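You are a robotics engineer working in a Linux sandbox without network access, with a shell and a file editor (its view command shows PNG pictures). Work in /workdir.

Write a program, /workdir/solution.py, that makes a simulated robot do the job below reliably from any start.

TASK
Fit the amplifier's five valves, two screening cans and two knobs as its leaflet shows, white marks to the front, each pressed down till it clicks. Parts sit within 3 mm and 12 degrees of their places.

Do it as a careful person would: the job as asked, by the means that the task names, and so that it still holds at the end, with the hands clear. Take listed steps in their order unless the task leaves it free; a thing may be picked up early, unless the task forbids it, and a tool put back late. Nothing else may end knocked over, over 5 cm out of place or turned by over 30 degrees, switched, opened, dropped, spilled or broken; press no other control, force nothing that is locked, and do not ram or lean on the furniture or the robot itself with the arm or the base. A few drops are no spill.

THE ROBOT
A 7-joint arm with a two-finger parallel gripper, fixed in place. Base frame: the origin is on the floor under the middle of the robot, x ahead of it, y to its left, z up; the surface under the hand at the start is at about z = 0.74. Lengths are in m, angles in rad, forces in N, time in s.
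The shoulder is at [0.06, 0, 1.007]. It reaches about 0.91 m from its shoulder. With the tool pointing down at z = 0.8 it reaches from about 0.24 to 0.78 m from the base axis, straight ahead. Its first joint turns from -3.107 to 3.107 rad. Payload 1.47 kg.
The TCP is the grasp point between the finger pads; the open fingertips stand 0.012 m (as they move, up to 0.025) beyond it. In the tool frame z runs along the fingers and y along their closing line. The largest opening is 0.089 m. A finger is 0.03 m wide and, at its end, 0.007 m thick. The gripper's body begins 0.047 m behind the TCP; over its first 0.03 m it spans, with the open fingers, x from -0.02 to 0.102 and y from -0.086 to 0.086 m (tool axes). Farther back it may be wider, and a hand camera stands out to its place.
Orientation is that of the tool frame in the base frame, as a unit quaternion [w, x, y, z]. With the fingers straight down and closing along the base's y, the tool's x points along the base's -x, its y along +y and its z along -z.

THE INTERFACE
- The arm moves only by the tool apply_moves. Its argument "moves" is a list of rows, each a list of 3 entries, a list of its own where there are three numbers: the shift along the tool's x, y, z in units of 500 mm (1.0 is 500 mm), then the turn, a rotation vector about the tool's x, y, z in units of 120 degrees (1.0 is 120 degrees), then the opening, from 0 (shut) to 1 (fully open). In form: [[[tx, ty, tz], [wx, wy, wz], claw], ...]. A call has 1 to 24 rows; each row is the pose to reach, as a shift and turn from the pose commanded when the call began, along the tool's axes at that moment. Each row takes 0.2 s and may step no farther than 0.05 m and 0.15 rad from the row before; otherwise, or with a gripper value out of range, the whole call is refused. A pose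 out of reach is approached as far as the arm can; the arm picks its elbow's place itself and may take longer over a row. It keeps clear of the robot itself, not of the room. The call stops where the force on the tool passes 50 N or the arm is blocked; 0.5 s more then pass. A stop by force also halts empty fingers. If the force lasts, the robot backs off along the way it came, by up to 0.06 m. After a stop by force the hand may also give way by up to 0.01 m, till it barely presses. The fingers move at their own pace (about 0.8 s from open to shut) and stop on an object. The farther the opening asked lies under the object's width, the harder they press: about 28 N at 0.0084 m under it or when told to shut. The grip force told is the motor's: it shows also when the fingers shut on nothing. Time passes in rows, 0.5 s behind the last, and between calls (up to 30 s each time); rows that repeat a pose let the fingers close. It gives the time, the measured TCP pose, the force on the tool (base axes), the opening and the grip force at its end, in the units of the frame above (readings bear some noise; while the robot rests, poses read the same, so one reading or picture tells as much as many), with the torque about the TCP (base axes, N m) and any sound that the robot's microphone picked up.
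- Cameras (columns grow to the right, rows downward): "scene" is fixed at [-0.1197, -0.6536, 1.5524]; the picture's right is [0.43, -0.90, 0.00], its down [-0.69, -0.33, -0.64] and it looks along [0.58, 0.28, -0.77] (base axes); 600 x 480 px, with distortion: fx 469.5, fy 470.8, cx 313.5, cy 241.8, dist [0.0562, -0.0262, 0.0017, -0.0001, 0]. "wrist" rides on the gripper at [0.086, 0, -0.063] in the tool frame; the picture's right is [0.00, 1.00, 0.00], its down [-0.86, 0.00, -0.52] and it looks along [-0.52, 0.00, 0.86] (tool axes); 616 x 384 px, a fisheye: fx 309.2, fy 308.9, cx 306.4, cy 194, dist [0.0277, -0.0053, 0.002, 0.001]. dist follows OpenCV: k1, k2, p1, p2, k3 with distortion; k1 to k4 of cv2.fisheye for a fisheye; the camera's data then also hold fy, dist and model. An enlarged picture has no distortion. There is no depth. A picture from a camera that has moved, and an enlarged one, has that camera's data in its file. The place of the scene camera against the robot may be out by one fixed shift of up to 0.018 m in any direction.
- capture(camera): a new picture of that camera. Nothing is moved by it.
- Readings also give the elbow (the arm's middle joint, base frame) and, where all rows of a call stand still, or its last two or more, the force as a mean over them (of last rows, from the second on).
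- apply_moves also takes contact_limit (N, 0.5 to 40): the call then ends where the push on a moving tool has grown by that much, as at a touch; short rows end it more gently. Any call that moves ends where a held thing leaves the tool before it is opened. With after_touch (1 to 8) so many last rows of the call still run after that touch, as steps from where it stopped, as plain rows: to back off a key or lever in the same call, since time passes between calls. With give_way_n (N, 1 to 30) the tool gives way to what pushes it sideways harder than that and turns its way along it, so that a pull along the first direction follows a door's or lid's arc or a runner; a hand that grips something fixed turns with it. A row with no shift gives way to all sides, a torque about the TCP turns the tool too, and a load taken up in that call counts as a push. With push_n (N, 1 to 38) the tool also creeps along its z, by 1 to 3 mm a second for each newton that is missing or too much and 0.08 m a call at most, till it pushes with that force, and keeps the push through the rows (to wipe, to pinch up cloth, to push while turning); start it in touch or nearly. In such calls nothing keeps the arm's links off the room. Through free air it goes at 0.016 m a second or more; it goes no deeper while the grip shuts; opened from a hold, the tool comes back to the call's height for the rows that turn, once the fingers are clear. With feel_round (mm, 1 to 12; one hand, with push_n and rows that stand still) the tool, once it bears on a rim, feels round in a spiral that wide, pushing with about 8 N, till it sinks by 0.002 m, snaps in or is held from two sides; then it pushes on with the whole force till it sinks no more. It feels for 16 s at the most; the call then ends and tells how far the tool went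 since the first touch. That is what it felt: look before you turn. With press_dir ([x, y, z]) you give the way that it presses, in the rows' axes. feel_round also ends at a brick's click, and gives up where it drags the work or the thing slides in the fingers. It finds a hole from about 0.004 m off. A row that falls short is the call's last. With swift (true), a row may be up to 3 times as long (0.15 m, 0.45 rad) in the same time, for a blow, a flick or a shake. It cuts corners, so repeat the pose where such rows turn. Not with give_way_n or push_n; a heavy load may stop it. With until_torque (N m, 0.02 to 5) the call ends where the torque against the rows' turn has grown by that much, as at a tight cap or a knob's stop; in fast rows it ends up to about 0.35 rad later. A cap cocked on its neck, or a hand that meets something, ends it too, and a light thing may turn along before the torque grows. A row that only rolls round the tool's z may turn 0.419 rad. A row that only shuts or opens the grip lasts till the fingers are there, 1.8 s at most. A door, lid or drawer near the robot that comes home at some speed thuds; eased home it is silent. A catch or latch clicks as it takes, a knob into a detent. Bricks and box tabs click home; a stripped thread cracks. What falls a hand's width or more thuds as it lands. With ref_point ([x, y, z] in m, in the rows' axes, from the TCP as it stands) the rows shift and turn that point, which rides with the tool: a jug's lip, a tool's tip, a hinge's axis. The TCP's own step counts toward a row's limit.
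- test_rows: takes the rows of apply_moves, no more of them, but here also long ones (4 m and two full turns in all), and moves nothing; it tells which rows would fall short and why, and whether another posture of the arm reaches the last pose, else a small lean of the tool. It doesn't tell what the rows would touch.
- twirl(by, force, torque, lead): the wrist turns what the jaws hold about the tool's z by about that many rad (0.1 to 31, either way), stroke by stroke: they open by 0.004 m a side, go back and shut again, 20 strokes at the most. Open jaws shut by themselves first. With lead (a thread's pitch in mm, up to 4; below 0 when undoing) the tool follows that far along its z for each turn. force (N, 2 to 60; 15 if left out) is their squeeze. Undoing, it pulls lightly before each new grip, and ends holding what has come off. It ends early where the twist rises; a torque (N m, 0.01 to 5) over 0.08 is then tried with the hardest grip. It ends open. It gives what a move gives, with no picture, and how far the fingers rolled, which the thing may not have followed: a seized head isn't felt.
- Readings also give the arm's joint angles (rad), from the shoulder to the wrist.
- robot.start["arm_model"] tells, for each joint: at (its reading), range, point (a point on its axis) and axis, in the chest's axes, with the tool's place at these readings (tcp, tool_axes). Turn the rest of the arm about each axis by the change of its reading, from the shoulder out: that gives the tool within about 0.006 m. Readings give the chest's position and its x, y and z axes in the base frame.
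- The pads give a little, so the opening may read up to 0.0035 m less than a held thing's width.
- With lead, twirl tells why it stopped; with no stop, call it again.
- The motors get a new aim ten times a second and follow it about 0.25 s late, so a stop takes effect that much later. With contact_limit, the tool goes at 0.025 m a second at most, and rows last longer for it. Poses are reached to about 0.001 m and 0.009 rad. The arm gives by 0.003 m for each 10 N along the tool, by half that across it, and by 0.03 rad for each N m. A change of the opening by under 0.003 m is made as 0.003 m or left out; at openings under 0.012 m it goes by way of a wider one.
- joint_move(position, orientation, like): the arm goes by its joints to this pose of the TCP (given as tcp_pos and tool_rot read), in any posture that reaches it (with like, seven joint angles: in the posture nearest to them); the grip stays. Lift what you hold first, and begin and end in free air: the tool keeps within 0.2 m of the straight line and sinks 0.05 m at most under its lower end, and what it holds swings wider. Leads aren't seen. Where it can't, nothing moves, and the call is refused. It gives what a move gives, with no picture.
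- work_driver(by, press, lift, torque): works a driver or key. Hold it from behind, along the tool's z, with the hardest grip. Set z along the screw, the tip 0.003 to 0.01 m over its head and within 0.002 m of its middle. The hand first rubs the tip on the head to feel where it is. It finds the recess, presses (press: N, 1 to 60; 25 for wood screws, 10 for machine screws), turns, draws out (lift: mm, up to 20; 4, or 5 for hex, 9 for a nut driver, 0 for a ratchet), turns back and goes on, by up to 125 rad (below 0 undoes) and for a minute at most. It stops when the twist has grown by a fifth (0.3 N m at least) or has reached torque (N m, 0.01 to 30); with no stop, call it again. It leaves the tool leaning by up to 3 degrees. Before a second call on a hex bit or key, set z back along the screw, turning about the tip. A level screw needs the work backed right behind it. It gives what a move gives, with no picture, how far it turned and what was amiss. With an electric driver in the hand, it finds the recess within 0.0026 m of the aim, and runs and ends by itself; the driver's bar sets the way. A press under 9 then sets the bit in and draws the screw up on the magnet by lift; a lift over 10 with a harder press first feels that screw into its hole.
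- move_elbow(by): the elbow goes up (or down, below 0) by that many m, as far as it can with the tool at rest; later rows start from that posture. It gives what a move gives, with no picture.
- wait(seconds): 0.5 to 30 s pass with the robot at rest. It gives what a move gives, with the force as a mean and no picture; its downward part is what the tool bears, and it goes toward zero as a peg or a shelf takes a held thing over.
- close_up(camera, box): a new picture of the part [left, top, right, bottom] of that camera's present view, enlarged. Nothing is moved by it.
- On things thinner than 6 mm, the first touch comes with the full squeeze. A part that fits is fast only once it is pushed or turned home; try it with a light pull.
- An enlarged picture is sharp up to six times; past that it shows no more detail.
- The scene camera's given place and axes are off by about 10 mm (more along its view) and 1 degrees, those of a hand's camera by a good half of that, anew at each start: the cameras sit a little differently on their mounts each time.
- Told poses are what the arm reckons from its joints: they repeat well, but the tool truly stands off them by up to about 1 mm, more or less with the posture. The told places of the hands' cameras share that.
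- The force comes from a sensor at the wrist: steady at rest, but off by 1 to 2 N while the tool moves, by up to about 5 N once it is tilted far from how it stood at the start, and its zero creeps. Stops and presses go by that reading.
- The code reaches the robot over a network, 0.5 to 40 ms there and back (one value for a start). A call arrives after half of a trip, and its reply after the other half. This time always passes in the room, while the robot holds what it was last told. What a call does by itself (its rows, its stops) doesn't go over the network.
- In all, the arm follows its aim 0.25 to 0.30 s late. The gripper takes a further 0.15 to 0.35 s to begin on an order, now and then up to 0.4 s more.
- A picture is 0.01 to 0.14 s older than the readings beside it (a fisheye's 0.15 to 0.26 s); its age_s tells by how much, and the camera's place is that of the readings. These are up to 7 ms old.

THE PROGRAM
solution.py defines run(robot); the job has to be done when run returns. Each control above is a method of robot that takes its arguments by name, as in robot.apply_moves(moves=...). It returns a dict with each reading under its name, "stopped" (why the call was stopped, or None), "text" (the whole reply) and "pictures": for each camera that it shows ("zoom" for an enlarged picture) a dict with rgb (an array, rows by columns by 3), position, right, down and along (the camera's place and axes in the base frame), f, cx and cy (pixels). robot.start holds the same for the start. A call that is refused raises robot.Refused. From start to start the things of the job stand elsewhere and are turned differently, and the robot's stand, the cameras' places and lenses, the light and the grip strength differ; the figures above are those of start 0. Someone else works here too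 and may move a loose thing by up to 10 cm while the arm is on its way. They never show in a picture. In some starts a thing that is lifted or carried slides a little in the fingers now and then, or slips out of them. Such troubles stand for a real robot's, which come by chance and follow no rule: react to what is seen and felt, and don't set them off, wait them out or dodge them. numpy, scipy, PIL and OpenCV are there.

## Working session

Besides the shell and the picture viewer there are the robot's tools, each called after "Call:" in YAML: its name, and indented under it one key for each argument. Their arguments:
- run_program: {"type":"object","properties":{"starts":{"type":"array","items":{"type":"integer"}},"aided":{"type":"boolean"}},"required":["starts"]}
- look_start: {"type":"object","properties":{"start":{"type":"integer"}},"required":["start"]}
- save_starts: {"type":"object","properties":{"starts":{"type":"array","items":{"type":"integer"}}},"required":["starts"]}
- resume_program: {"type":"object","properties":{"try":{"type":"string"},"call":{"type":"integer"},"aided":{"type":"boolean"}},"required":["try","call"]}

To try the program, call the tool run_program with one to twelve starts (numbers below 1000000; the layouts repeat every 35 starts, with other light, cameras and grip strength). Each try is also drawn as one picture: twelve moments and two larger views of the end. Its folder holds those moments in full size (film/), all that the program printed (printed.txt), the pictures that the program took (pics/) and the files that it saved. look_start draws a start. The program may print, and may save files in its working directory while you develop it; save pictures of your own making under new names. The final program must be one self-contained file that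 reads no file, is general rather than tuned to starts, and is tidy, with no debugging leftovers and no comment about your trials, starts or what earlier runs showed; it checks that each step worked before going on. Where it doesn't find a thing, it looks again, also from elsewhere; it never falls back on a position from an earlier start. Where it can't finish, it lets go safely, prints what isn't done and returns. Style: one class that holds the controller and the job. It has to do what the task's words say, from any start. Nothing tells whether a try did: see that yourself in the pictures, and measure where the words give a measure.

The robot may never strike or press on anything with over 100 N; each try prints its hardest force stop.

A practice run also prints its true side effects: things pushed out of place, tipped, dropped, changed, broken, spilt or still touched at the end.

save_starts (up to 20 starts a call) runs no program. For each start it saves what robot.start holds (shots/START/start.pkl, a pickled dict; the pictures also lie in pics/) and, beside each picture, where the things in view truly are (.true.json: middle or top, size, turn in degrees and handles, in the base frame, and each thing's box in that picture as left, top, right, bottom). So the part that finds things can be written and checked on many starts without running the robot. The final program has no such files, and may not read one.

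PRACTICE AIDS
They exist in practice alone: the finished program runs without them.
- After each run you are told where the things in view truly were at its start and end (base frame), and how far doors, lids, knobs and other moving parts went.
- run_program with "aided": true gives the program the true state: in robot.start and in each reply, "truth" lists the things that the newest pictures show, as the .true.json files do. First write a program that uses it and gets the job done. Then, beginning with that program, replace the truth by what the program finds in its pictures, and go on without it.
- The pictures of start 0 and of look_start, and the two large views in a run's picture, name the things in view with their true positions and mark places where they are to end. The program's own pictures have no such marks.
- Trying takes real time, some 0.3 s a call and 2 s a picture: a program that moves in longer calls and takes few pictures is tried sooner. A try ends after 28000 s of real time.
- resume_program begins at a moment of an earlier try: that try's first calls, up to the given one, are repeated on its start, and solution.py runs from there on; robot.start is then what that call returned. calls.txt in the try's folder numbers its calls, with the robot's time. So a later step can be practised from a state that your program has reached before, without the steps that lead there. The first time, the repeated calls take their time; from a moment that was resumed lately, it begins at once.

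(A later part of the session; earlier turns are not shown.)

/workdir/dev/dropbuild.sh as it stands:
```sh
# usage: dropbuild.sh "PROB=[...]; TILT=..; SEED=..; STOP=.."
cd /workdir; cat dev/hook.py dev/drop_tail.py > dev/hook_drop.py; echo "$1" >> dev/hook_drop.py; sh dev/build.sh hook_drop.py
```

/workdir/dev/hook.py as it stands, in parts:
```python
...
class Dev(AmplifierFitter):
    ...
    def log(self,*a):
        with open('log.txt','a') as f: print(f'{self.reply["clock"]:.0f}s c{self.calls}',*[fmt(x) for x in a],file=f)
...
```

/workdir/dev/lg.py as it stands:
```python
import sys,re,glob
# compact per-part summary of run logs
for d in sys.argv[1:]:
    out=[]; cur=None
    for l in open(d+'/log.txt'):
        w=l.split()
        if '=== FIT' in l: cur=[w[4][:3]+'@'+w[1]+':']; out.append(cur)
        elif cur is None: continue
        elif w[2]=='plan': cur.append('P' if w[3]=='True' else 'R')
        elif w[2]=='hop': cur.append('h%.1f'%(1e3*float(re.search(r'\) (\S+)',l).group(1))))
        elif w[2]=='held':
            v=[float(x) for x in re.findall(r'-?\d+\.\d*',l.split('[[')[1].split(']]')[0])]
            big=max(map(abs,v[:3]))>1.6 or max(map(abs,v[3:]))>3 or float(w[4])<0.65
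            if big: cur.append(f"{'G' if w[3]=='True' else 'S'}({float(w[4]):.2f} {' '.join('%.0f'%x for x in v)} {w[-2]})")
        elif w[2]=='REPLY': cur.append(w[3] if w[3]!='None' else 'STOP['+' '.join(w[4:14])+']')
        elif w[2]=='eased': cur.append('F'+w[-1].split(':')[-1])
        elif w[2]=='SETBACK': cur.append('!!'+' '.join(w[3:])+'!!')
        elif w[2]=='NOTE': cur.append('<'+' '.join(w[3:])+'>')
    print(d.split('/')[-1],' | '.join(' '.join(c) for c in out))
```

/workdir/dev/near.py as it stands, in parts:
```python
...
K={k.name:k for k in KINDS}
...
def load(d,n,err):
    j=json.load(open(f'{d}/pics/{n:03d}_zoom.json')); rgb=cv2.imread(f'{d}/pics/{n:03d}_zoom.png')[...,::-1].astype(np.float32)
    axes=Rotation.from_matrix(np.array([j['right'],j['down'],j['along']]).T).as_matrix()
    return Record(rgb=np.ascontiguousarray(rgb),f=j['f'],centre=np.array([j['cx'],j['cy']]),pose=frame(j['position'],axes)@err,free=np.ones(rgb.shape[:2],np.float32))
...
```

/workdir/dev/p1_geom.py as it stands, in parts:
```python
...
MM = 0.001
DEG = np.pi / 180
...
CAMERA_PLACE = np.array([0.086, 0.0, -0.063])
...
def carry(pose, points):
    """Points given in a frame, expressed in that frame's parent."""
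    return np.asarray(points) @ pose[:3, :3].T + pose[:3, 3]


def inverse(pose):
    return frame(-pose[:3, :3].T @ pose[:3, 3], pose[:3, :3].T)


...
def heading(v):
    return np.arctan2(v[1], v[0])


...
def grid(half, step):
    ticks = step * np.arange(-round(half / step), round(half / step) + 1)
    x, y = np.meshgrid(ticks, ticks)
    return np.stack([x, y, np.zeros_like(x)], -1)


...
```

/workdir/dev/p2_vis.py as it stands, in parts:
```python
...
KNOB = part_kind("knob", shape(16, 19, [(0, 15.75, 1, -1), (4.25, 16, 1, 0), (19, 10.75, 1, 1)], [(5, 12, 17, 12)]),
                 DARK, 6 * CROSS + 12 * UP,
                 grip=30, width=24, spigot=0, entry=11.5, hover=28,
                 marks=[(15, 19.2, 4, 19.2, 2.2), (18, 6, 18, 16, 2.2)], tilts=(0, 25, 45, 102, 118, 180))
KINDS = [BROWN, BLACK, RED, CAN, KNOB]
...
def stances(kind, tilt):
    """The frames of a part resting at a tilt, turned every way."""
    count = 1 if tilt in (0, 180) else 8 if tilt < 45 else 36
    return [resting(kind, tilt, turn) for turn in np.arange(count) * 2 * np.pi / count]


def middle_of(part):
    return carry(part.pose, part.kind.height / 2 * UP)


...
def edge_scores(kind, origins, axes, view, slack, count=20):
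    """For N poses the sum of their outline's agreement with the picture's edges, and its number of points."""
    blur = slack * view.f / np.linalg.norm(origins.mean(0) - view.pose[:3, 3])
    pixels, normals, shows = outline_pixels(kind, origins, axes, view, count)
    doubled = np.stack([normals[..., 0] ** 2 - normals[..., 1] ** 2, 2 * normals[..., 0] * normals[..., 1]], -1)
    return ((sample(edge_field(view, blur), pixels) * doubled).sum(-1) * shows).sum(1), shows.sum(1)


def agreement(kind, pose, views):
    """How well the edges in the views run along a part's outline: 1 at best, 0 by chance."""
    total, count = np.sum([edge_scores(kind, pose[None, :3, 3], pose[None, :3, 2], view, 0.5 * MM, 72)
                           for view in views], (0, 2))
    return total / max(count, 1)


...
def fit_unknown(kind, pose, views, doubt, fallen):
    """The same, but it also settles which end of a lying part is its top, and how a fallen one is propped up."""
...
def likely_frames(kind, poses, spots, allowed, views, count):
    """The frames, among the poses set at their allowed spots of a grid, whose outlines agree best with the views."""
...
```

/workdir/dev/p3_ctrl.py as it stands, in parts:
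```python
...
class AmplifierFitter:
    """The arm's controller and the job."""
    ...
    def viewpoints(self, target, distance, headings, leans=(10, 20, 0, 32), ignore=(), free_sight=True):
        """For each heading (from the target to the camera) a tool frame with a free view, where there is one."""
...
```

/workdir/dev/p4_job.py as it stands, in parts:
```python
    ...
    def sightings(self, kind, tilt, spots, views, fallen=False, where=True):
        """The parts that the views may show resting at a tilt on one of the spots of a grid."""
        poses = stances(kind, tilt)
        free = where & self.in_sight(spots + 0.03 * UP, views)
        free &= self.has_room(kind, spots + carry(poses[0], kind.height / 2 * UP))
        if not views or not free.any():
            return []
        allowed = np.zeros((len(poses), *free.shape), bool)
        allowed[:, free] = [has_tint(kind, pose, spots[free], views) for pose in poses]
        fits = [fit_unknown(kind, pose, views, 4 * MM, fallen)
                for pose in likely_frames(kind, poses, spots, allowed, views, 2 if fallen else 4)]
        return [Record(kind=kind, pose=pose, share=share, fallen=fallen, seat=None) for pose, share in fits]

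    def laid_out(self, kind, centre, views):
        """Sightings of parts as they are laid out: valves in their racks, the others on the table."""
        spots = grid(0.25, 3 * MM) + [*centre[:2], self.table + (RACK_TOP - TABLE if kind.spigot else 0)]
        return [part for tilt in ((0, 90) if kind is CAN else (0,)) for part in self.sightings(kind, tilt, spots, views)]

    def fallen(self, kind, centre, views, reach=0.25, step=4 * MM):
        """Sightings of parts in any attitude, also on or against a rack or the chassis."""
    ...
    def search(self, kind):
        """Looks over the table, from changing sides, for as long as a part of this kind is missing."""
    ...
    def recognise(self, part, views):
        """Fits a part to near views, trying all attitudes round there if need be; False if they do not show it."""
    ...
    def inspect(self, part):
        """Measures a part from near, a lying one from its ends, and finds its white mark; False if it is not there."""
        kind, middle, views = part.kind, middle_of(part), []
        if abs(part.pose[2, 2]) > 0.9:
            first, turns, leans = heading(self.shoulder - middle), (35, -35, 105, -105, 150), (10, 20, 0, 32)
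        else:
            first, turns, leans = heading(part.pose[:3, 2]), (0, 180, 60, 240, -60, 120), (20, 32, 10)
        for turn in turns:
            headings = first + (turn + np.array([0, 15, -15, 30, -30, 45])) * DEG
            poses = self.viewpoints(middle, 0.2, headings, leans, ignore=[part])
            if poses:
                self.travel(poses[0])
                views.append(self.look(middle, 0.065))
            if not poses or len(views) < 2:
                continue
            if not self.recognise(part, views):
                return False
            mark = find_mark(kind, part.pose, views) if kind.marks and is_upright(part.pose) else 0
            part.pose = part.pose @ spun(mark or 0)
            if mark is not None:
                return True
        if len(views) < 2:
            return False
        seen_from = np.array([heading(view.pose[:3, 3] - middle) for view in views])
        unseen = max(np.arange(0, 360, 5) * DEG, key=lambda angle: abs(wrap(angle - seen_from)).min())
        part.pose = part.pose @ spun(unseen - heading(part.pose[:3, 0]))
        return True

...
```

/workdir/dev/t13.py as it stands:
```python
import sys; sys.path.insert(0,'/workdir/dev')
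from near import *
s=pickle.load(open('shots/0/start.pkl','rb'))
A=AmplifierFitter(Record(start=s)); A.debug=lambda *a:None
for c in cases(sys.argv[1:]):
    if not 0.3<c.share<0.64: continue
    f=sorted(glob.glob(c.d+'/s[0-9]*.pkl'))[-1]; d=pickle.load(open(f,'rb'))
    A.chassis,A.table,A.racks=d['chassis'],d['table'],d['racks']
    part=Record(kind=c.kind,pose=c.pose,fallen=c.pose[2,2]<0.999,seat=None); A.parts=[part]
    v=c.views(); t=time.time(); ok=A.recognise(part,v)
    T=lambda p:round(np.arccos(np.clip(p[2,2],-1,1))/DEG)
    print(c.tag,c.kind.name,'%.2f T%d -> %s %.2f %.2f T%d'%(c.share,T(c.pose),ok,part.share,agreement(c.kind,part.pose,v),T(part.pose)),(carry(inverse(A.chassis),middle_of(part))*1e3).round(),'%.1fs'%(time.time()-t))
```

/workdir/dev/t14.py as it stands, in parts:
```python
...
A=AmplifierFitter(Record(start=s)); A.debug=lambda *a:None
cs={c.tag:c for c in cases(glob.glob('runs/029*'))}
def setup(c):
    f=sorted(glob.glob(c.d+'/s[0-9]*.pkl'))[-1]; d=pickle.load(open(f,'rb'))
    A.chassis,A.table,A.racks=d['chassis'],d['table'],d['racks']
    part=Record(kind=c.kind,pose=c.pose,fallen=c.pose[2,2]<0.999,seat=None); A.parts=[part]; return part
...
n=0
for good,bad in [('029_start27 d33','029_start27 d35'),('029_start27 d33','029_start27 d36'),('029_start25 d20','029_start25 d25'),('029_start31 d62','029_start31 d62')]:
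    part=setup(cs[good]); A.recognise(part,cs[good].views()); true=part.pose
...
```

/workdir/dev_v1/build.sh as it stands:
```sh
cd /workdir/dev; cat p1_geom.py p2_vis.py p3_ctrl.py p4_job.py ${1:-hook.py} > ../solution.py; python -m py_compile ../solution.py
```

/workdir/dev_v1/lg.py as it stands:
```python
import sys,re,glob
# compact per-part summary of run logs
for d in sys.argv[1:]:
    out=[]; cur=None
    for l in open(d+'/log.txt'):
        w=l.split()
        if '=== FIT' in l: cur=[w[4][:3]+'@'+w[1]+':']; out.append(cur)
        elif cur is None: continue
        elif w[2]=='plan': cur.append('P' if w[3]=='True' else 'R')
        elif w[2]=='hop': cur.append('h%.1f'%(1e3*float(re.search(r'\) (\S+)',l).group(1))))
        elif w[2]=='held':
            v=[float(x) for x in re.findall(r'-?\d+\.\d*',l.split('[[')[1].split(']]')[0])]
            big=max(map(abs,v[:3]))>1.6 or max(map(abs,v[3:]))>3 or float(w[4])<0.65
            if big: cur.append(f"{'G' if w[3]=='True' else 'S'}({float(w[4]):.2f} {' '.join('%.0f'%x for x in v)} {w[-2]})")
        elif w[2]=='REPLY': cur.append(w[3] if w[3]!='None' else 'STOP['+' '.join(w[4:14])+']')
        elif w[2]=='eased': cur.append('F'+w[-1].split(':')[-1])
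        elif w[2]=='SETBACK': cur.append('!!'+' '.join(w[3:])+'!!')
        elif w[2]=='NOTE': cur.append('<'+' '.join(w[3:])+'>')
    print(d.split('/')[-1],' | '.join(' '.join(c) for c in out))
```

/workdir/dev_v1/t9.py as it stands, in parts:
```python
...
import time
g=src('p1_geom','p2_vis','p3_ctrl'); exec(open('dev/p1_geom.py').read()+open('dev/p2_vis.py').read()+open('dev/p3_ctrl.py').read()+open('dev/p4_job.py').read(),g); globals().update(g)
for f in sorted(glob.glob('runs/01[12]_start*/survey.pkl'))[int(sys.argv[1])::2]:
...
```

View /workdir/view/a.png

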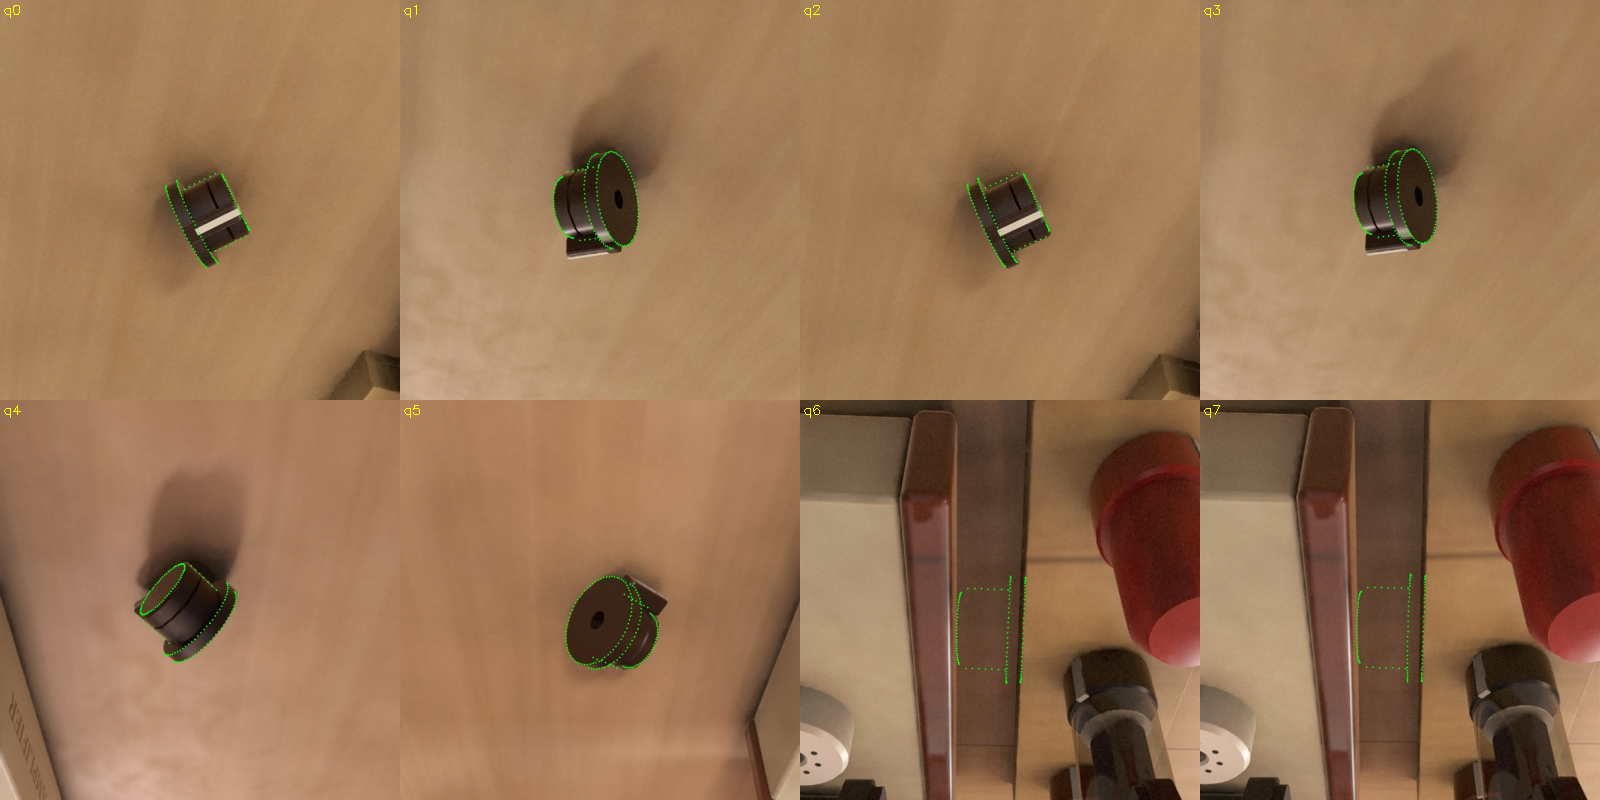

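```bash
cd /workdir; cat >> dev/t14.py <<'E'
T=lambda p:round(np.arccos(np.clip(p[2,2],-1,1))/DEG)
for good,bad in [('029_start27 d33','029_start27 d35'),('029_start25 d20','029_start25 d25')]:
    part=setup(cs[good]); A.recognise(part,cs[good].views()); true=part.pose; print('true',middle_of(part)*1e3,heading(true[:3,2])/DEG)
    part=setup(cs[bad]); v=cs[bad].views(); A.parts=[]
    print(middle_of(part)*1e3)
    for o in A.fallen(KNOB,middle_of(part),v,0.036,0.003): print('  ',T(o.pose),middle_of(o)*1e3,round(heading(o.pose[:3,2])/DEG),o.share,agreement(KNOB,o.pose,v))
    print([ (s/(c+15)).round(2) for s,c in [np.sum([edge_scores(KNOB,true[None,:3,3],true[None,:3,2],w,0.00135) for w in v],0)]])
    spots=grid(0.036,0.003)+[*middle_of(part)[:2],A.table]; poses=stances(KNOB,102)
    for p in likely_frames(KNOB,poses,spots,np.ones((36,25,25),bool),v,4): print('   cand',carry(p,[0,0,0.0095])*1e3,round(heading(p[:3,2])/DEG),[ (s/(c+15)).round(2) for s,c in [np.sum([edge_scores(KNOB,p[None,:3,3],p[None,:3,2],w,0.00135) for w in v],0)]])
E
python dev/t14.py | tail -n +5
```

```text
true [ 405.15 -200.54  753.44] 41.115357335446376
[ 401.07 -199.35  755.13]
   0 [ 409.1  -205.99  749.53] -179 0.32127997 0.20353286301839996
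   78 [ 401.41 -197.86  754.62] 120 0.3609765 0.23101921411169352
   180 [ 401.21 -198.9   749.47] 13 0.39831358 0.2729792332961176
[array([0.4])]
   cand [ 404.07 -196.35  754.59] -60 [array([0.49])]
   cand [ 431.07 -196.35  754.59] -160 [array([0.12])]
   cand [ 425.07 -184.35  754.59] -160 [array([0.11])]
   cand [ 398.07 -169.35  754.59] -60 [array([0.1])]
true [ 441.61 -167.88  754.89] -41.089890520296294
[ 440.18 -164.79  752.96]
   0 [ 441.7  -170.16  751.2 ] 109 0.33049095 0.3312249478642398
   0 [ 436.9  -193.    750.79] 137 0.19258487 0.15032918974536988
   102 [ 440.03 -163.13  755.76] 96 0.30593804 0.31059486513989987
   180 [ 440.28 -167.11  751.1 ] -103 0.34000534 0.3486306057417389
   180 [ 439.47 -197.52  750.8 ] -143 0.16202907 0.12568439730484907
[array([0.51])]
   cand [ 440.18 -164.79  756.04] 100 [array([0.46])]
   cand [ 413.18 -179.79  756.04] 0 [array([0.16])]
   cand [ 413.18 -191.79  756.04] 0 [array([0.15])]
   cand [ 464.18 -182.79  756.04] 180 [array([0.14])]
```

```bash
cd /workdir; python - <<'E'
p='dev/p4_job.py'; s=open(p).read()
old=s[s.index("        fits = [fit_unknown(kind, pose, views, 4 * MM, fallen)"):s.index("        return [Record(kind=kind, pose=pose, share=share, fallen=fallen")]
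new='''        sector = 6 if kind is KNOB else len(poses)  # a toppled knob looks much alike when it is turned
        fits = [fit_unknown(kind, pose, views, 4 * MM, fallen) for k in range(0, len(poses), sector)
                for pose in likely_frames(kind, poses[k:k + sector], spots, allowed[k:], views, 2 if fallen else 4)]
'''
s=s.replace(old,new)
s=s.replace('''            poses = self.viewpoints(middle, 0.2, headings, leans, ignore=[part])
''','''            poses = [pose for pose in self.viewpoints(middle, 0.2, headings, leans, ignore=[part])
                     if all(np.linalg.norm(carry(pose, CAMERA_PLACE) - view.pose[:3, 3]) > 0.04 for view in views)]
''')
open(p,'w').write(s)
E
sh dev/build.sh; python dev/t13.py runs/029_start2[57] | grep -E "d25|d35|d36|d7 "; python dev/t12.py | grep -c cannot
sh dev/dropbuild.sh "PROB=[-1]*7+[1,1]; TILT=0.25; SEED=0; STOP=1"
```

```text
029_start25 d7 knob 0.34 T0 -> True 0.79 0.63 T102 [ 138. -313.  -48.] 12.9s
029_start25 d25 knob 0.32 T106 -> True 0.64 0.62 T102 [159.  98. -48.] 3.2s
029_start27 d25 knob 0.42 T0 -> True 0.85 0.67 T102 [195. 130. -48.] 2.2s
029_start27 d35 knob 0.48 T71 -> True 0.83 0.56 T102 [195. 130. -48.] 2.4s
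029_start27 d36 knob 0.44 T109 -> True 0.75 0.54 T102 [195. 130. -49.] 2.7s
1
```

Call:
run_program:
  starts: [20,27,29,33,32,34]
  aided: true

```text
start 20: the program ran to its end; ended at 512 s after 305 calls; force stops 0; side effects: none; picture: runs/030_start20/film.png
truly, at the start (base frame, m): brown based valve middle [0.582, 0.174, 0.798], turned -70.0 degrees; black based valve middle [0.507, 0.174, 0.796], turned -40.0 degrees; black based valve middle [0.541, -0.299, 0.796], turned -143.0 degrees; red valve middle [0.467, -0.295, 0.784], turned -58.0 degrees; red valve middle [0.432, 0.174, 0.784], turned -125.0 degrees; screening can middle [0.538, 0.284, 0.78], turned -94.0 degrees; screening can middle [0.613, -0.427, 0.76], turned 145.0 degrees; pointer knob middle [0.34, 0.153, 0.749], turned -129.0 degrees; pointer knob middle [0.359, -0.366, 0.749], turned -143.0 degrees; amplifier chassis middle [0.55, -0.07, 0.792], turned -90.0 degrees; long valve rack middle [0.507, 0.174, 0.751], turned -90.0 degrees; short valve rack middle [0.504, -0.297, 0.751], turned -93.0 degrees
truly, at the end (base frame, m): brown based valve middle [0.582, 0.174, 0.798], turned -70.0 degrees; black based valve middle [0.507, 0.174, 0.796], turned -40.0 degrees; black based valve middle [0.541, -0.299, 0.796], turned -143.0 degrees; red valve middle [0.467, -0.295, 0.784], turned -58.0 degrees; red valve middle [0.432, 0.174, 0.784], turned -125.0 degrees; screening can middle [0.538, 0.284, 0.78], turned -94.0 degrees; screening can middle [0.613, -0.427, 0.76], turned 145.0 degrees; pointer knob middle [0.481, 0.01, 0.799], turned -87.0 degrees; pointer knob middle [0.481, -0.15, 0.799], turned -90.0 degrees; amplifier chassis middle [0.55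, -0.07, 0.792], turned -90.0 degrees; short valve rack middle [0.504, -0.297, 0.751], turned -93.0 degrees; amplifier leaflet middle [0.799, -0.147, 0.873], turned -90.0 degrees; long valve rack middle [0.507, 0.174, 0.751], turned -90.0 degrees
Setback: the knob slipped out of the fingers.
Setback: the knob slipped out of the fingers.

start 27: the program ran to its end; ended at 1159 s after 575 calls; force stops 0; side effects: none; picture: runs/030_start27/film.png
truly, at the start (base frame, m): brown based valve middle [0.666, 0.156, 0.798], turned -70.0 degrees; black based valve middle [0.591, 0.156, 0.796], turned -40.0 degrees; black based valve middle [0.609, -0.295, 0.796], turned -141.0 degrees; red valve middle [0.534, -0.294, 0.784], turned -56.0 degrees; red valve middle [0.516, 0.156, 0.784], turned -125.0 degrees; screening can middle [0.625, 0.273, 0.76], turned -41.0 degrees; screening can middle [0.568, -0.387, 0.78], turned -77.0 degrees; pointer knob middle [0.366, 0.197, 0.749], turned -169.0 degrees; pointer knob middle [0.39, -0.309, 0.749], turned -52.0 degrees; amplifier chassis middle [0.6, -0.07, 0.792], turned -90.0 degrees; short valve rack middle [0.571, -0.295, 0.751], turned -91.0 degrees; long valve rack middle [0.591, 0.156, 0.751], turned -90.0 degrees
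truly, at the end (base frame, m): brown based valve middle [0.666, 0.156, 0.798], turned -70.0 degrees; black based valve middle [0.591, 0.156, 0.796], turned -40.0 degrees; black based valve middle [0.609, -0.295, 0.796], turned -141.0 degrees; red valve middle [0.534, -0.294, 0.784], turned -56.0 degrees; red valve middle [0.516, 0.156, 0.784], turned -125.0 degrees; screening can middle [0.625, 0.273, 0.76], turned -41.0 degrees; screening can middle [0.568, -0.387, 0.78], turned -77.0 degrees; pointer knob middle [0.531, 0.01, 0.799], turned -89.0 degrees; pointer knob middle [0.414, -0.062, 0.754], turned -145.0 degrees; amplifier chassis middle [0.6, -0.07, 0.792], turned -90.0 degrees; short valve rack middle [0.571, -0.295, 0.751], turned -91.0 degrees; long valve rack middle [0.591, 0.156, 0.751], turned -90.0 degrees
Setback: the knob slipped out of the fingers.
Setback: the knob was not where it had been.
Setback: the knob slipped out of the fingers.
Setback: the knob could not be set up for fitting.
FAILED 8 knob

start 29: the program ran to its end; ended at 553 s after 320 calls; force stops 0; side effects: none; picture: runs/030_start29/film.png
truly, at the start (base frame, m): brown based valve middle [0.612, 0.207, 0.798], turned -72.0 degrees; black based valve middle [0.537, 0.21, 0.796], turned -42.0 degrees; black based valve middle [0.547, -0.27, 0.796], turned -140.0 degrees; red valve middle [0.472, -0.27, 0.784], turned -55.0 degrees; red valve middle [0.462, 0.213, 0.784], turned -127.0 degrees; screening can middle [0.599, 0.328, 0.76], turned 165.0 degrees; screening can middle [0.601, -0.384, 0.78], turned -111.0 degrees; pointer knob middle [0.322, 0.192, 0.749], turned -123.0 degrees; pointer knob middle [0.533, -0.39, 0.749], turned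 -16.0 degrees; amplifier chassis middle [0.55, -0.02, 0.792], turned -90.0 degrees; long valve rack middle [0.537, 0.21, 0.751], turned -92.0 degrees
truly, at the end (base frame, m): brown based valve middle [0.612, 0.207, 0.798], turned -72.0 degrees; black based valve middle [0.537, 0.21, 0.796], turned -42.0 degrees; black based valve middle [0.547, -0.27, 0.796], turned -140.0 degrees; red valve middle [0.472, -0.27, 0.784], turned -55.0 degrees; red valve middle [0.462, 0.213, 0.784], turned -127.0 degrees; screening can middle [0.599, 0.328, 0.76], turned 165.0 degrees; screening can middle [0.601, -0.384, 0.78], turned -111.0 degrees; pointer knob middle [0.481, 0.06, 0.799], turned -89.0 degrees; pointer knob middle [0.481, -0.1, 0.799], turned -90.0 degrees; amplifier chassis middle [0.55, -0.02, 0.792], turned -90.0 degrees; short valve rack middle [0.51, -0.27, 0.751], turned -90.0 degrees; amplifier leaflet middle [0.815, -0.126, 0.873], turned -84.0 degrees; long valve rack middle [0.537, 0.21, 0.751], turned -92.0 degrees
Setback: the knob slipped out of the fingers.
Setback: the knob slipped out of the fingers.

start 33: the program ran to its end; ended at 993 s after 458 calls; force stops 0; side effects: none; picture: runs/030_start33/film.png
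truly, at the start (base frame, m): brown based valve middle [0.664, 0.21, 0.798], turned -74.0 degrees; black based valve middle [0.589, 0.215, 0.796], turned -44.0 degrees; black based valve middle [0.601, -0.267, 0.796], turned -143.0 degrees; red valve middle [0.526, -0.263, 0.784], turned -58.0 degrees; red valve middle [0.514, 0.221, 0.784], turned -129.0 degrees; screening can middle [0.627, 0.341, 0.78], turned -80.0 degrees; screening can middle [0.584, -0.368, 0.78], turned -103.0 degrees; pointer knob middle [0.506, 0.338, 0.749], turned -122.0 degrees; pointer knob middle [0.372, -0.32, 0.749], turned -68.0 degrees; long valve rack middle [0.589, 0.215, 0.751], turned -94.0 degrees; amplifier chassis middle [0.6, -0.02, 0.792], turned -90.0 degrees
truly, at the end (base frame, m): brown based valve middle [0.664, 0.21, 0.798], turned -74.0 degrees; black based valve middle [0.589, 0.215, 0.796], turned -44.0 degrees; black based valve middle [0.601, -0.267, 0.796], turned -143.0 degrees; red valve middle [0.526, -0.263, 0.784], turned -58.0 degrees; red valve middle [0.514, 0.221, 0.784], turned -129.0 degrees; screening can middle [0.627, 0.341, 0.78], turned -80.0 degrees; screening can middle [0.584, -0.368, 0.78], turned -103.0 degrees; pointer knob middle [0.372, 0.185, 0.749], turned -62.0 degrees; pointer knob middle [0.372, -0.32, 0.749], turned -68.0 degrees; long valve rack middle [0.589, 0.215, 0.751], turned -94.0 degrees; amplifier chassis middle [0.6, -0.02, 0.792], turned -90.0 degrees
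Setback: the knob slipped out of the fingers.
Setback: the knob could not be set up for fitting.
FAILED 7 knob

start 32: the program ran to its end; ended at 509 s after 271 calls; force stops 0; side effects: none; picture: runs/030_start32/film.png
truly, at the start (base frame, m): brown based valve middle [0.545, 0.158, 0.798], turned -71.0 degrees; black based valve middle [0.47, 0.16, 0.796], turned -41.0 degrees; black based valve middle [0.571, -0.305, 0.796], turned -139.0 degrees; red valve middle [0.496, -0.306, 0.784], turned -54.0 degrees; red valve middle [0.395, 0.161, 0.784], turned -126.0 degrees; screening can middle [0.644, 0.18, 0.76], turned 110.0 degrees; screening can middle [0.581, -0.42, 0.78], turned -68.0 degrees; pointer knob middle [0.506, 0.258, 0.749], turned -111.0 degrees; pointer knob middle [0.433, -0.413, 0.749], turned -61.0 degrees; amplifier chassis middle [0.55, -0.07, 0.792], turned -90.0 degrees; short valve rack middle [0.534, -0.306, 0.751], turned -89.0 degrees; amplifier leaflet middle [0.808, -0.11, 0.873], turned -94.0 degrees
truly, at the end (base frame, m): brown based valve middle [0.545, 0.158, 0.798], turned -71.0 degrees; black based valve middle [0.47, 0.16, 0.796], turned -41.0 degrees; black based valve middle [0.571, -0.305, 0.796], turned -139.0 degrees; red valve middle [0.496, -0.306, 0.784], turned -54.0 degrees; red valve middle [0.395, 0.161, 0.784], turned -126.0 degrees; screening can middle [0.644, 0.18, 0.76], turned 110.0 degrees; screening can middle [0.581, -0.42, 0.78], turned -68.0 degrees; pointer knob middle [0.481, 0.01, 0.799], turned -90.0 degrees; pointer knob middle [0.481, -0.15, 0.799], turned -90.0 degrees; amplifier chassis middle [0.55, -0.07, 0.792], turned -90.0 degrees; short valve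 rack middle [0.534, -0.306, 0.751], turned -89.0 degrees; amplifier leaflet middle [0.808, -0.11, 0.873], turned -94.0 degrees; long valve rack middle [0.47, 0.16, 0.751], turned -91.0 degrees
Setback: the knob slipped out of the fingers.
Setback: the knob slipped out of the fingers.

start 34: the program ran to its end; ended at 790 s after 441 calls; force stops 0; side effects: none; picture: runs/030_start34/film.png
truly, at the start (base frame, m): brown based valve middle [0.714, 0.223, 0.798], turned -66.0 degrees; black based valve middle [0.639, 0.217, 0.796], turned -36.0 degrees; black based valve middle [0.6, -0.261, 0.796], turned -148.0 degrees; red valve middle [0.525, -0.251, 0.784], turned -63.0 degrees; red valve middle [0.564, 0.212, 0.784], turned -121.0 degrees; screening can middle [0.612, 0.327, 0.78], turned -70.0 degrees; screening can middle [0.64, -0.387, 0.78], turned -79.0 degrees; pointer knob middle [0.414, 0.302, 0.749], turned -86.0 degrees; pointer knob middle [0.469, -0.351, 0.749], turned -43.0 degrees; short valve rack middle [0.562, -0.256, 0.751], turned -98.0 degrees; amplifier chassis middle [0.6, -0.02, 0.792], turned -90.0 degrees
truly, at the end (base frame, m): brown based valve middle [0.714, 0.223, 0.798], turned -66.0 degrees; black based valve middle [0.639, 0.217, 0.796], turned -36.0 degrees; black based valve middle [0.6, -0.261, 0.796], turned -148.0 degrees; red valve middle [0.525, -0.251, 0.784], turned -63.0 degrees; red valve middle [0.564, 0.212, 0.784], turned -121.0 degrees; screening can middle [0.612, 0.327, 0.78], turned -70.0 degrees; screening can middle [0.642, -0.389, 0.78], turned -78.0 degrees; pointer knob middle [0.531, 0.06, 0.799], turned -88.0 degrees; pointer knob middle [0.531, -0.1, 0.799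], turned -92.0 degrees; amplifier chassis middle [0.6, -0.02, 0.792], turned -90.0 degrees; short valve rack middle [0.562, -0.256, 0.751], turned -98.0 degrees; long valve rack middle [0.639, 0.217, 0.751], turned -86.0 degrees; amplifier leaflet middle [0.908, 0.088, 0.873], turned -92.0 degrees
Setback: the knob slipped out of the fingers.
Setback: the knob slipped out of the fingers.
```

```bash
cd /workdir; python dev/lg.py runs/030* | sed 's/|/\n   /g'; grep -vE "goal tick|hop|eased| off |chassis|part (red|bl|br|scr)" runs/030_start33/log.txt | cut -c1-190 | sed -n 10,70p
```

```text
030_start20 kno@c49: P thud <dropped [ 260. -103. -55.] T0 [193. 295. -55.] T0> !!the knob slipped out of the fingers!! 
    kno@c92: R P h0.7 F26/3 snap F27/5 
    kno@c190: P thud <dropped [ 67. -79. -5.] T0 [306. 323. -55.] T0> !!the knob slipped out of the fingers!! 
    kno@c232: P h10.2 h3.0 F23/1 snap F30/6
030_start27 kno@c35: P thud <dropped [ 230. -279. -49.] T101 [210. 239. -53.] T0> !!the knob slipped out of the fingers!! 
    kno@c78: R <put T24 [178. 88. -53.] T0 [210. 239. -53.] T0> P h9.3 h2.5 F28/6 snap F31/5 
    kno@c193: P !!the knob was not where it had been!! 
    kno@c219: P thud <dropped [ 68. -80. -3.] T0 [123. 147. -53.] T180> !!the knob slipped out of the fingers!! 
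    kno@c273: R <put T118 [ 68. -80. -3.] T0 [246. 217. -53.] T180> R <put T118 [ 68. -80. -3.] T0 [174. 122. -53.] T180> R <put T118 [ 68. -80. -3.] T0 [182. 18. -53.] T180> R <put T118 [ 68. -80. -3.] T0 [235. 211. -53.] T180> R <put T118 [ 68. -80. -3.] T0 [181. 118. -53.] T180> R <put T118 [ 68. -80. -3.] T0 [186. -8. -48.] T101> !!the knob could not be set up for fitting!! <FAILED [ 68. -80. -3.] T0 [186. -8. -48.] T101>
030_start29 kno@c35: P thud <dropped [ 204. -187. -49.] T101 [ 16. 371. -53.] T0> !!the knob slipped out of the fingers!! 
    kno@c78: R S(0.85 1 -1 2 -0 0 0 d11) <put T24 [174. 189. -53.] T0 [ 16. 371. -53.] T0> P h0.7 snap F19/4 
    kno@c171: P thud <dropped [ 68. -80. -3.] T0 [ -5. 351. -49.] T101> !!the knob slipped out of the fingers!! 
    kno@c215: R G(0.87 -0 -2 -0 -0 0 -0 d26) <put T45 [ 68. -80. -3.] T0 [170. 181. -53.] T0> P S(0.90 2 -0 -0 0 -0 0 d33) h9.8 h2.6 snap F27/5
030_start32 kno@c35: P thud <dropped [ 52. -316. -53.] T0 [116. 344. -53.] T0> !!the knob slipped out of the fingers!! 
    kno@c76: P S(0.89 0 1 0 -0 -0 -3 d11) h10.4 h3.2 snap F23/5 
    kno@c120: P thud <dropped [ 69. -80. -3.] T0 [ 99. 341. -48.] T101> !!the knob slipped out of the fingers!! 
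    kno@c172: R <put T24 [ 69. -80. -3.] T0 [187. 206. -53.] T0> P h0.9 snap F26/5
030_start33 kno@c41: P thud <dropped [ -62. -329. -53.] T180 [229. 299. -53.] T0> !!the knob slipped out of the fingers!! 
    kno@c84: R G(0.55 -0 1 -0 0 0 0 d11) S(0.61 -0 0 0 0 0 0 d12) <put T118 [184. 217. -53.] T180 [229. 299. -53.] T0> R <put T118 [177. 122. -53.] T180 [229. 299. -53.] T0> R <put T118 [ 232. -212. -53.] T180 [229. 299. -53.] T0> R <put T118 [187. 224. -53.] T180 [229. 299. -53.] T0> R <put T118 [185. 113. -53.] T180 [229. 299. -53.] T0> R <put T118 [ 229. -206. -53.] T180 [229. 299. -53.] T0> !!the knob could not be set up for fitting!! <FAILED [ 229. -206. -53.] T180 [229. 299. -53.] T0>
030_start34 kno@c35: P thud <dropped [ 52. -447. -54.] T180 [131. 330. -54.] T0> !!the knob slipped out of the fingers!! 
    kno@c78: R <put T102 [177. 189. -49.] T101 [131. 330. -54.] T0> R <put T24 [ 170. -214. -54.] T0 [131. 330. -54.] T0> P h1.1 snap F29/5 
    kno@c223: P thud <dropped [ 70. -81. -4.] T0 [-12. 344. -54.] T180> !!the knob slipped out of the fingers!! 
    kno@c267: R <put T118 [ 70. -81. -4.] T0 [176. 203. -50.] T101> R S(0.72 0 1 2 0 -1 -0 d39) <put T24 [ 70. -81. -4.] T0 [ 185. -210. -54.] T0> P h0.9 F28/6 snap F31/7
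125s c65 held True 0.9345 [[ 0.7 -0.3 -0.1] [-0.  -0.3  0.1]] d6 0.0235
128s c67 REPLY thud None [[497.1 330.7 894.6] [ 55.6 153.8  21.8]] 0.0297 [-0.13 -0.11  0.22]
131s c69 NOTE dropped [ -62. -329.  -53.] T180 [229. 299. -53.] T0
132s c70 SETBACK the knob slipped out of the fingers
148s c77 scan s7 2 18.0823
180s c84 refit knob 0.6985 [[663.6 306.5 759.7] [ -0. 180.   0.]] 0.5871 d8 0.0888
180s c84 part knob [ -62. -328.  -52.] tilt 180 0.6985 True
180s c84 === FIT knob [ 68. -80. -12.]
198s c92 refit knob 0.6574 [[663.7 307.1 759.5] [ -0.  179.9   0.1]] 0.5868 d9 0.0888
198s c92 plan False [[ -0.1   0.  -11.3] [   7.6    0.  -179.8]] [[ 420.8 -212.5  758.9] [ 89.4  89.3 -53.7]] [-0. -0. -0.]
207s c96 refit knob 0.4566 [[-0.   0.3 -0.2] [0. 0. 0.]] d10 0.0459
222s c109 held True 0.5507 [[-0.5  1.4 -0.1] [0.  0.3 0. ]] d11 0.0316
239s c120 SWING fallback [ 0.45  0.92  0.    0.79  0.06  1.49 -2.39] [ 0.01 -0.01  0.    2.52 -1.32  1.26  2.48] [ 1.56  0.93 -1.62  2.63 -0.48  0.54  1.93]
245s c122 held False 0.6116 [[-0.   0.1  0.1] [0.  0.1 0. ]] d12 0.0316
268s c137 scan s13 2 34.7304
287s c144 refit knob 0.0933 [[ 661.7 -406.3  740.3] [ 0.  0. -0.]] -0.0376 d14 0.0456
320s c152 refit knob 0.7233 [[ 418.6 -239.3  759.9] [  0.  179.9  -0. ]] 0.6567 d15 0.0456
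320s c152 part knob [182. 219. -52.] tilt 180 0.7233 True
320s c152 NOTE put T118 [184. 217. -53.] T180 [229. 299. -53.] T0
340s c160 refit knob 0.7562 [[ 418.6 -239.2  760.4] [  0.1 179.8  -0.1]] 0.6389 d16 0.0456
340s c160 plan False [[  0.2  -0.1 -11.4] [  7.6  -1.  164.8]] [[ 421.  -112.5  758.9] [ 89.4  89.3 -53.7]] [-0. -0. -0.]
356s c164 refit knob 0.8210 [[-0.3 -0.  -0.2] [ 0.  0. -0.]] d17 0.0456
369s c176 held True 0.8192 [[-0.9  0.8 -0.1] [-0.1 -0.2  0. ]] d18 0.0297
379s c180 held False 0.7881 [[-0.7  0.5  1.4] [-0.3 -0.8  0. ]] d19 0.0297
400s c195 scan s20 2 53.6224
419s c202 refit knob 0.7662 [[ 425.2 -143.   760. ] [  0.  179.9  -0. ]] 0.6984 d21 0.0456
419s c202 part knob [176. 122. -52.] tilt 180 0.7662 True
419s c202 NOTE put T118 [177. 122. -53.] T180 [229. 299. -53.] T0
441s c210 refit knob 0.7146 [[ 425.1 -143.1  760.3] [  0.  179.9  -0. ]] 0.7239 d22 0.0456
441s c210 plan False [[  0.2   0.  -11.4] [  -7.3   -1.  -164.8]] [[387.4 173.3 758.9] [-127.    52.7   76.3]] [-0. -0. -0.]
451s c214 refit knob 0.7990 [[-1.4 -0.2 -0.3] [ 0. -0. -0.]] d23 0.0456
462s c223 held True 0.8599 [[0.5 0.7 0.2] [-0.  0. -0.]] d24 0.0316
471s c227 held False 0.7982 [[-0.1 -0.3  0. ] [-0.1  0.1 -0. ]] d25 0.0316
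493s c239 scan s26 2 59.7716
507s c246 refit knob 0.4968 [[209.6 108.3 756.9] [ -8.8 101.7   7.2]] 0.2356 d27 0.0456
534s c254 refit knob 0.5017 [[611.6 211.4 803. ] [ 63.1  86.7 -51.1]] 0.2825 d28 0.0456
552s c261 refit knob 0.5632 [[579.1 199.  790.5] [ 16.6  97.4 -13.7]] 0.2727 d29 0.0456
552s c261 NOTE put T118 [ 232. -212.  -53.] T180 [229. 299. -53.] T0
578s c268 scan s30 2 99.1364
597s c275 refit knob 0.2344 [[ 569.1 -408.2  756.7] [-26.7  99.4  21.6]] 0.1178 d31 0.0456
622s c282 refit knob 0.5059 [[ 615.3 -220.3  772.5] [-83.8  73.9  67.9]] 0.1644 d32 0.0456
644s c289 refit knob 0.5290 [[ 511.8 -255.8  790.6] [  22.9  -19.9 -177.4]] 0.3237 d33 0.0456
672s c296 scan s34 2 141.1746
691s c303 refit knob 0.7039 [[371.  191.6 760.3] [ -0.  179.9   0. ]] 0.5798 d35 0.0456
691s c303 part knob [ 231. -212.  -52.] tilt 180 0.7039 True
714s c311 refit knob 0.7313 [[371.1 191.9 760.6] [  0.  179.9   0. ]] 0.5785 d36 0.0456
714s c311 plan False [[ -0.1   0.1 -11.3] [ -6.4   1.7 149.9]] [[ 420.8 -212.5  758.9] [ 89.4  89.3 -53.7]] [ 0. -0.  0.]
728s c315 refit knob 0.7443 [[-0.5  0.2 -0.3] [ 0.  0. -0.]] d37 0.0456
743s c328 held True 0.8211 [[-0.4  0.7 -0. ] [ 0.1 -0.1 -0. ]] d38 0.0311
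753s c332 held False 0.7562 [[-0.8  0.3  0.5] [-0.2 -0.3  0. ]] d39 0.0311
772s c344 scan s40 2 147.4649
791s c351 refit knob 0.7530 [[ 414.1 -245.1  759.8] [  0.  179.9  -0.1]] 0.6838 d41 0.0459
791s c351 part knob [187. 224. -52.] tilt 180 0.7530 True
791s c351 NOTE put T118 [187. 224. -53.] T180 [229. 299. -53.] T0
813s c359 refit knob 0.6775 [[ 414.1 -245.2  759.9] [  0.  180.   -0.1]] 0.7091 d42 0.0459
813s c359 plan False [[  0.2  -0.  -11.3] [  7.3  -1.  164.9]] [[ 421.  -112.5  758.9] [ 89.4  89.3 -53.7]] [-0. -0.  0.]
829s c363 refit knob 0.7649 [[-0.2  0.  -0.6] [ 0.  0. -0.]] d43 0.0459
843s c376 held True 0.8557 [[-0.9  0.4  0.1] [ 0.   0.1 -0. ]] d44 0.0316
853s c380 held False 0.7556 [[-0.5 -0.   0.5] [-0. -0.  0.]] d45 0.0316
874s c395 scan s46 2 155.0802
893s c402 refit knob 0.7527 [[ 416.7 -135.4  759.8] [  0.  179.9   0. ]] 0.6913 d47 0.0456
```

```bash
cd /workdir; cat > dev/t15.py <<'E'
import sys; sys.path.insert(0,'/workdir/dev')
from near import *
s=pickle.load(open('shots/0/start.pkl','rb'))
A=AmplifierFitter(Record(start=s)); A.debug=lambda *a:None
def scan(f):
    d=pickle.load(open(f,'rb')); A.chassis,A.table,A.racks=d['chassis'],d['table'],d['racks']
    A.parts=[Record(kind=K[n],pose=p,seat=s) for n,p,s in d['parts']]
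    return d['centre'],[Record(**{**v,'rgb':cv2.imdecode(v['rgb'],1).astype(np.float32)}) for v in d['views']]
if __name__=='__main__':
  rows=[]
  for d in sys.argv[1:]:
    truth=[]
    for l in open(d+'/log.txt'):
        if '=== FIT' in l: break
        m=re.search(r' part (.*?) \[(.*?)\]',l)
        if m: truth.append((m.group(1),np.array([float(x) for x in m.group(2).split()])*MM))
    for f in ('s001','s002'):
        c,v=scan(f'{d}/{f}.pkl')
        for kind in KINDS:
            for p in A.laid_out(kind,c,v):
                m=carry(inverse(A.chassis),middle_of(p)); near=[(n,np.linalg.norm((m-t)[:2])) for n,t in truth]
                ok=any(n==kind.name and x<0.005 for n,x in near); other=any(x<0.035 for n,x in near)
                rows.append((kind.name,ok,other,p.share,agreement(kind,p.pose,v)))
  for k in K:
    for name,sel in (('true',lambda r:r[1]),('on other',lambda r:not r[1] and r[2]),('false',lambda r:not r[1] and not r[2])):
        a=np.array([r[3:] for r in rows if r[0]==k and sel(r)])
        if len(a): print('%-14s %-9s n=%3d share'%(k,name,len(a)),np.percentile(a[:,0],[0,10,50,90,100]),'agree',np.percentile(a[:,1],[0,10,50,90,100]),'mean',np.percentile(a.mean(1),[0,10,50,90,100]))
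E
time python dev/t15.py runs/028* runs/029_start2[5] runs/029_start31 runs/030*
```

```text
brown valve    true      n= 16 share [0.62 0.64 0.73 0.76 0.76] agree [0.54 0.56 0.61 0.65 0.66] mean [0.59 0.61 0.66 0.7  0.71]
brown valve    on other  n= 88 share [0.11 0.17 0.26 0.49 0.53] agree [0.12 0.17 0.24 0.4  0.44] mean [0.13 0.18 0.23 0.43 0.47]
brown valve    false     n= 24 share [0.16 0.18 0.23 0.3  0.32] agree [0.13 0.15 0.18 0.23 0.25] mean [0.16 0.17 0.21 0.25 0.26]
black valve    true      n= 32 share [0.66 0.67 0.76 0.8  0.83] agree [0.57 0.59 0.62 0.66 0.68] mean [0.62 0.63 0.69 0.73 0.73]
black valve    on other  n= 75 share [0.11 0.14 0.23 0.49 0.55] agree [0.13 0.17 0.22 0.34 0.4 ] mean [0.14 0.16 0.22 0.41 0.45]
black valve    false     n= 21 share [0.1  0.14 0.22 0.29 0.29] agree [0.14 0.15 0.19 0.24 0.25] mean [0.15 0.17 0.2  0.24 0.27]
red valve      true      n= 32 share [0.4  0.54 0.62 0.7  0.72] agree [0.59 0.61 0.66 0.72 0.74] mean [0.55 0.59 0.65 0.68 0.72]
red valve      on other  n=  3 share [0.2  0.21 0.25 0.29 0.3 ] agree [0.11 0.12 0.16 0.19 0.2 ] mean [0.15 0.16 0.21 0.24 0.25]
red valve      false     n= 20 share [0.15 0.17 0.23 0.28 0.38] agree [0.02 0.02 0.07 0.12 0.12] mean [0.09 0.12 0.14 0.2  0.22]
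screening can  true      n= 32 share [0.58 0.67 0.77 0.83 0.84] agree [0.71 0.75 0.78 0.82 0.84] mean [0.68 0.71 0.77 0.81 0.83]
screening can  on other  n=153 share [0.12 0.2  0.27 0.34 0.43] agree [0.09 0.15 0.22 0.27 0.42] mean [0.13 0.18 0.25 0.29 0.43]
screening can  false     n= 71 share [0.08 0.15 0.24 0.33 0.45] agree [0.07 0.12 0.18 0.25 0.44] mean [0.08 0.16 0.21 0.29 0.45]
knob           true      n= 32 share [0.54 0.57 0.71 0.77 0.82] agree [0.54 0.61 0.69 0.74 0.76] mean [0.6  0.6  0.71 0.75 0.76]
knob           on other  n= 58 share [0.18 0.25 0.32 0.41 0.49] agree [0.2  0.25 0.34 0.39 0.45] mean [0.22 0.25 0.33 0.39 0.44]
knob           false     n= 38 share [0.21 0.26 0.32 0.37 0.39] agree [0.19 0.3  0.36 0.4  0.43] mean [0.22 0.27 0.35 0.39 0.4 ]
real	3m1.307s
user	3m3.487s
sys	0m5.754s
```

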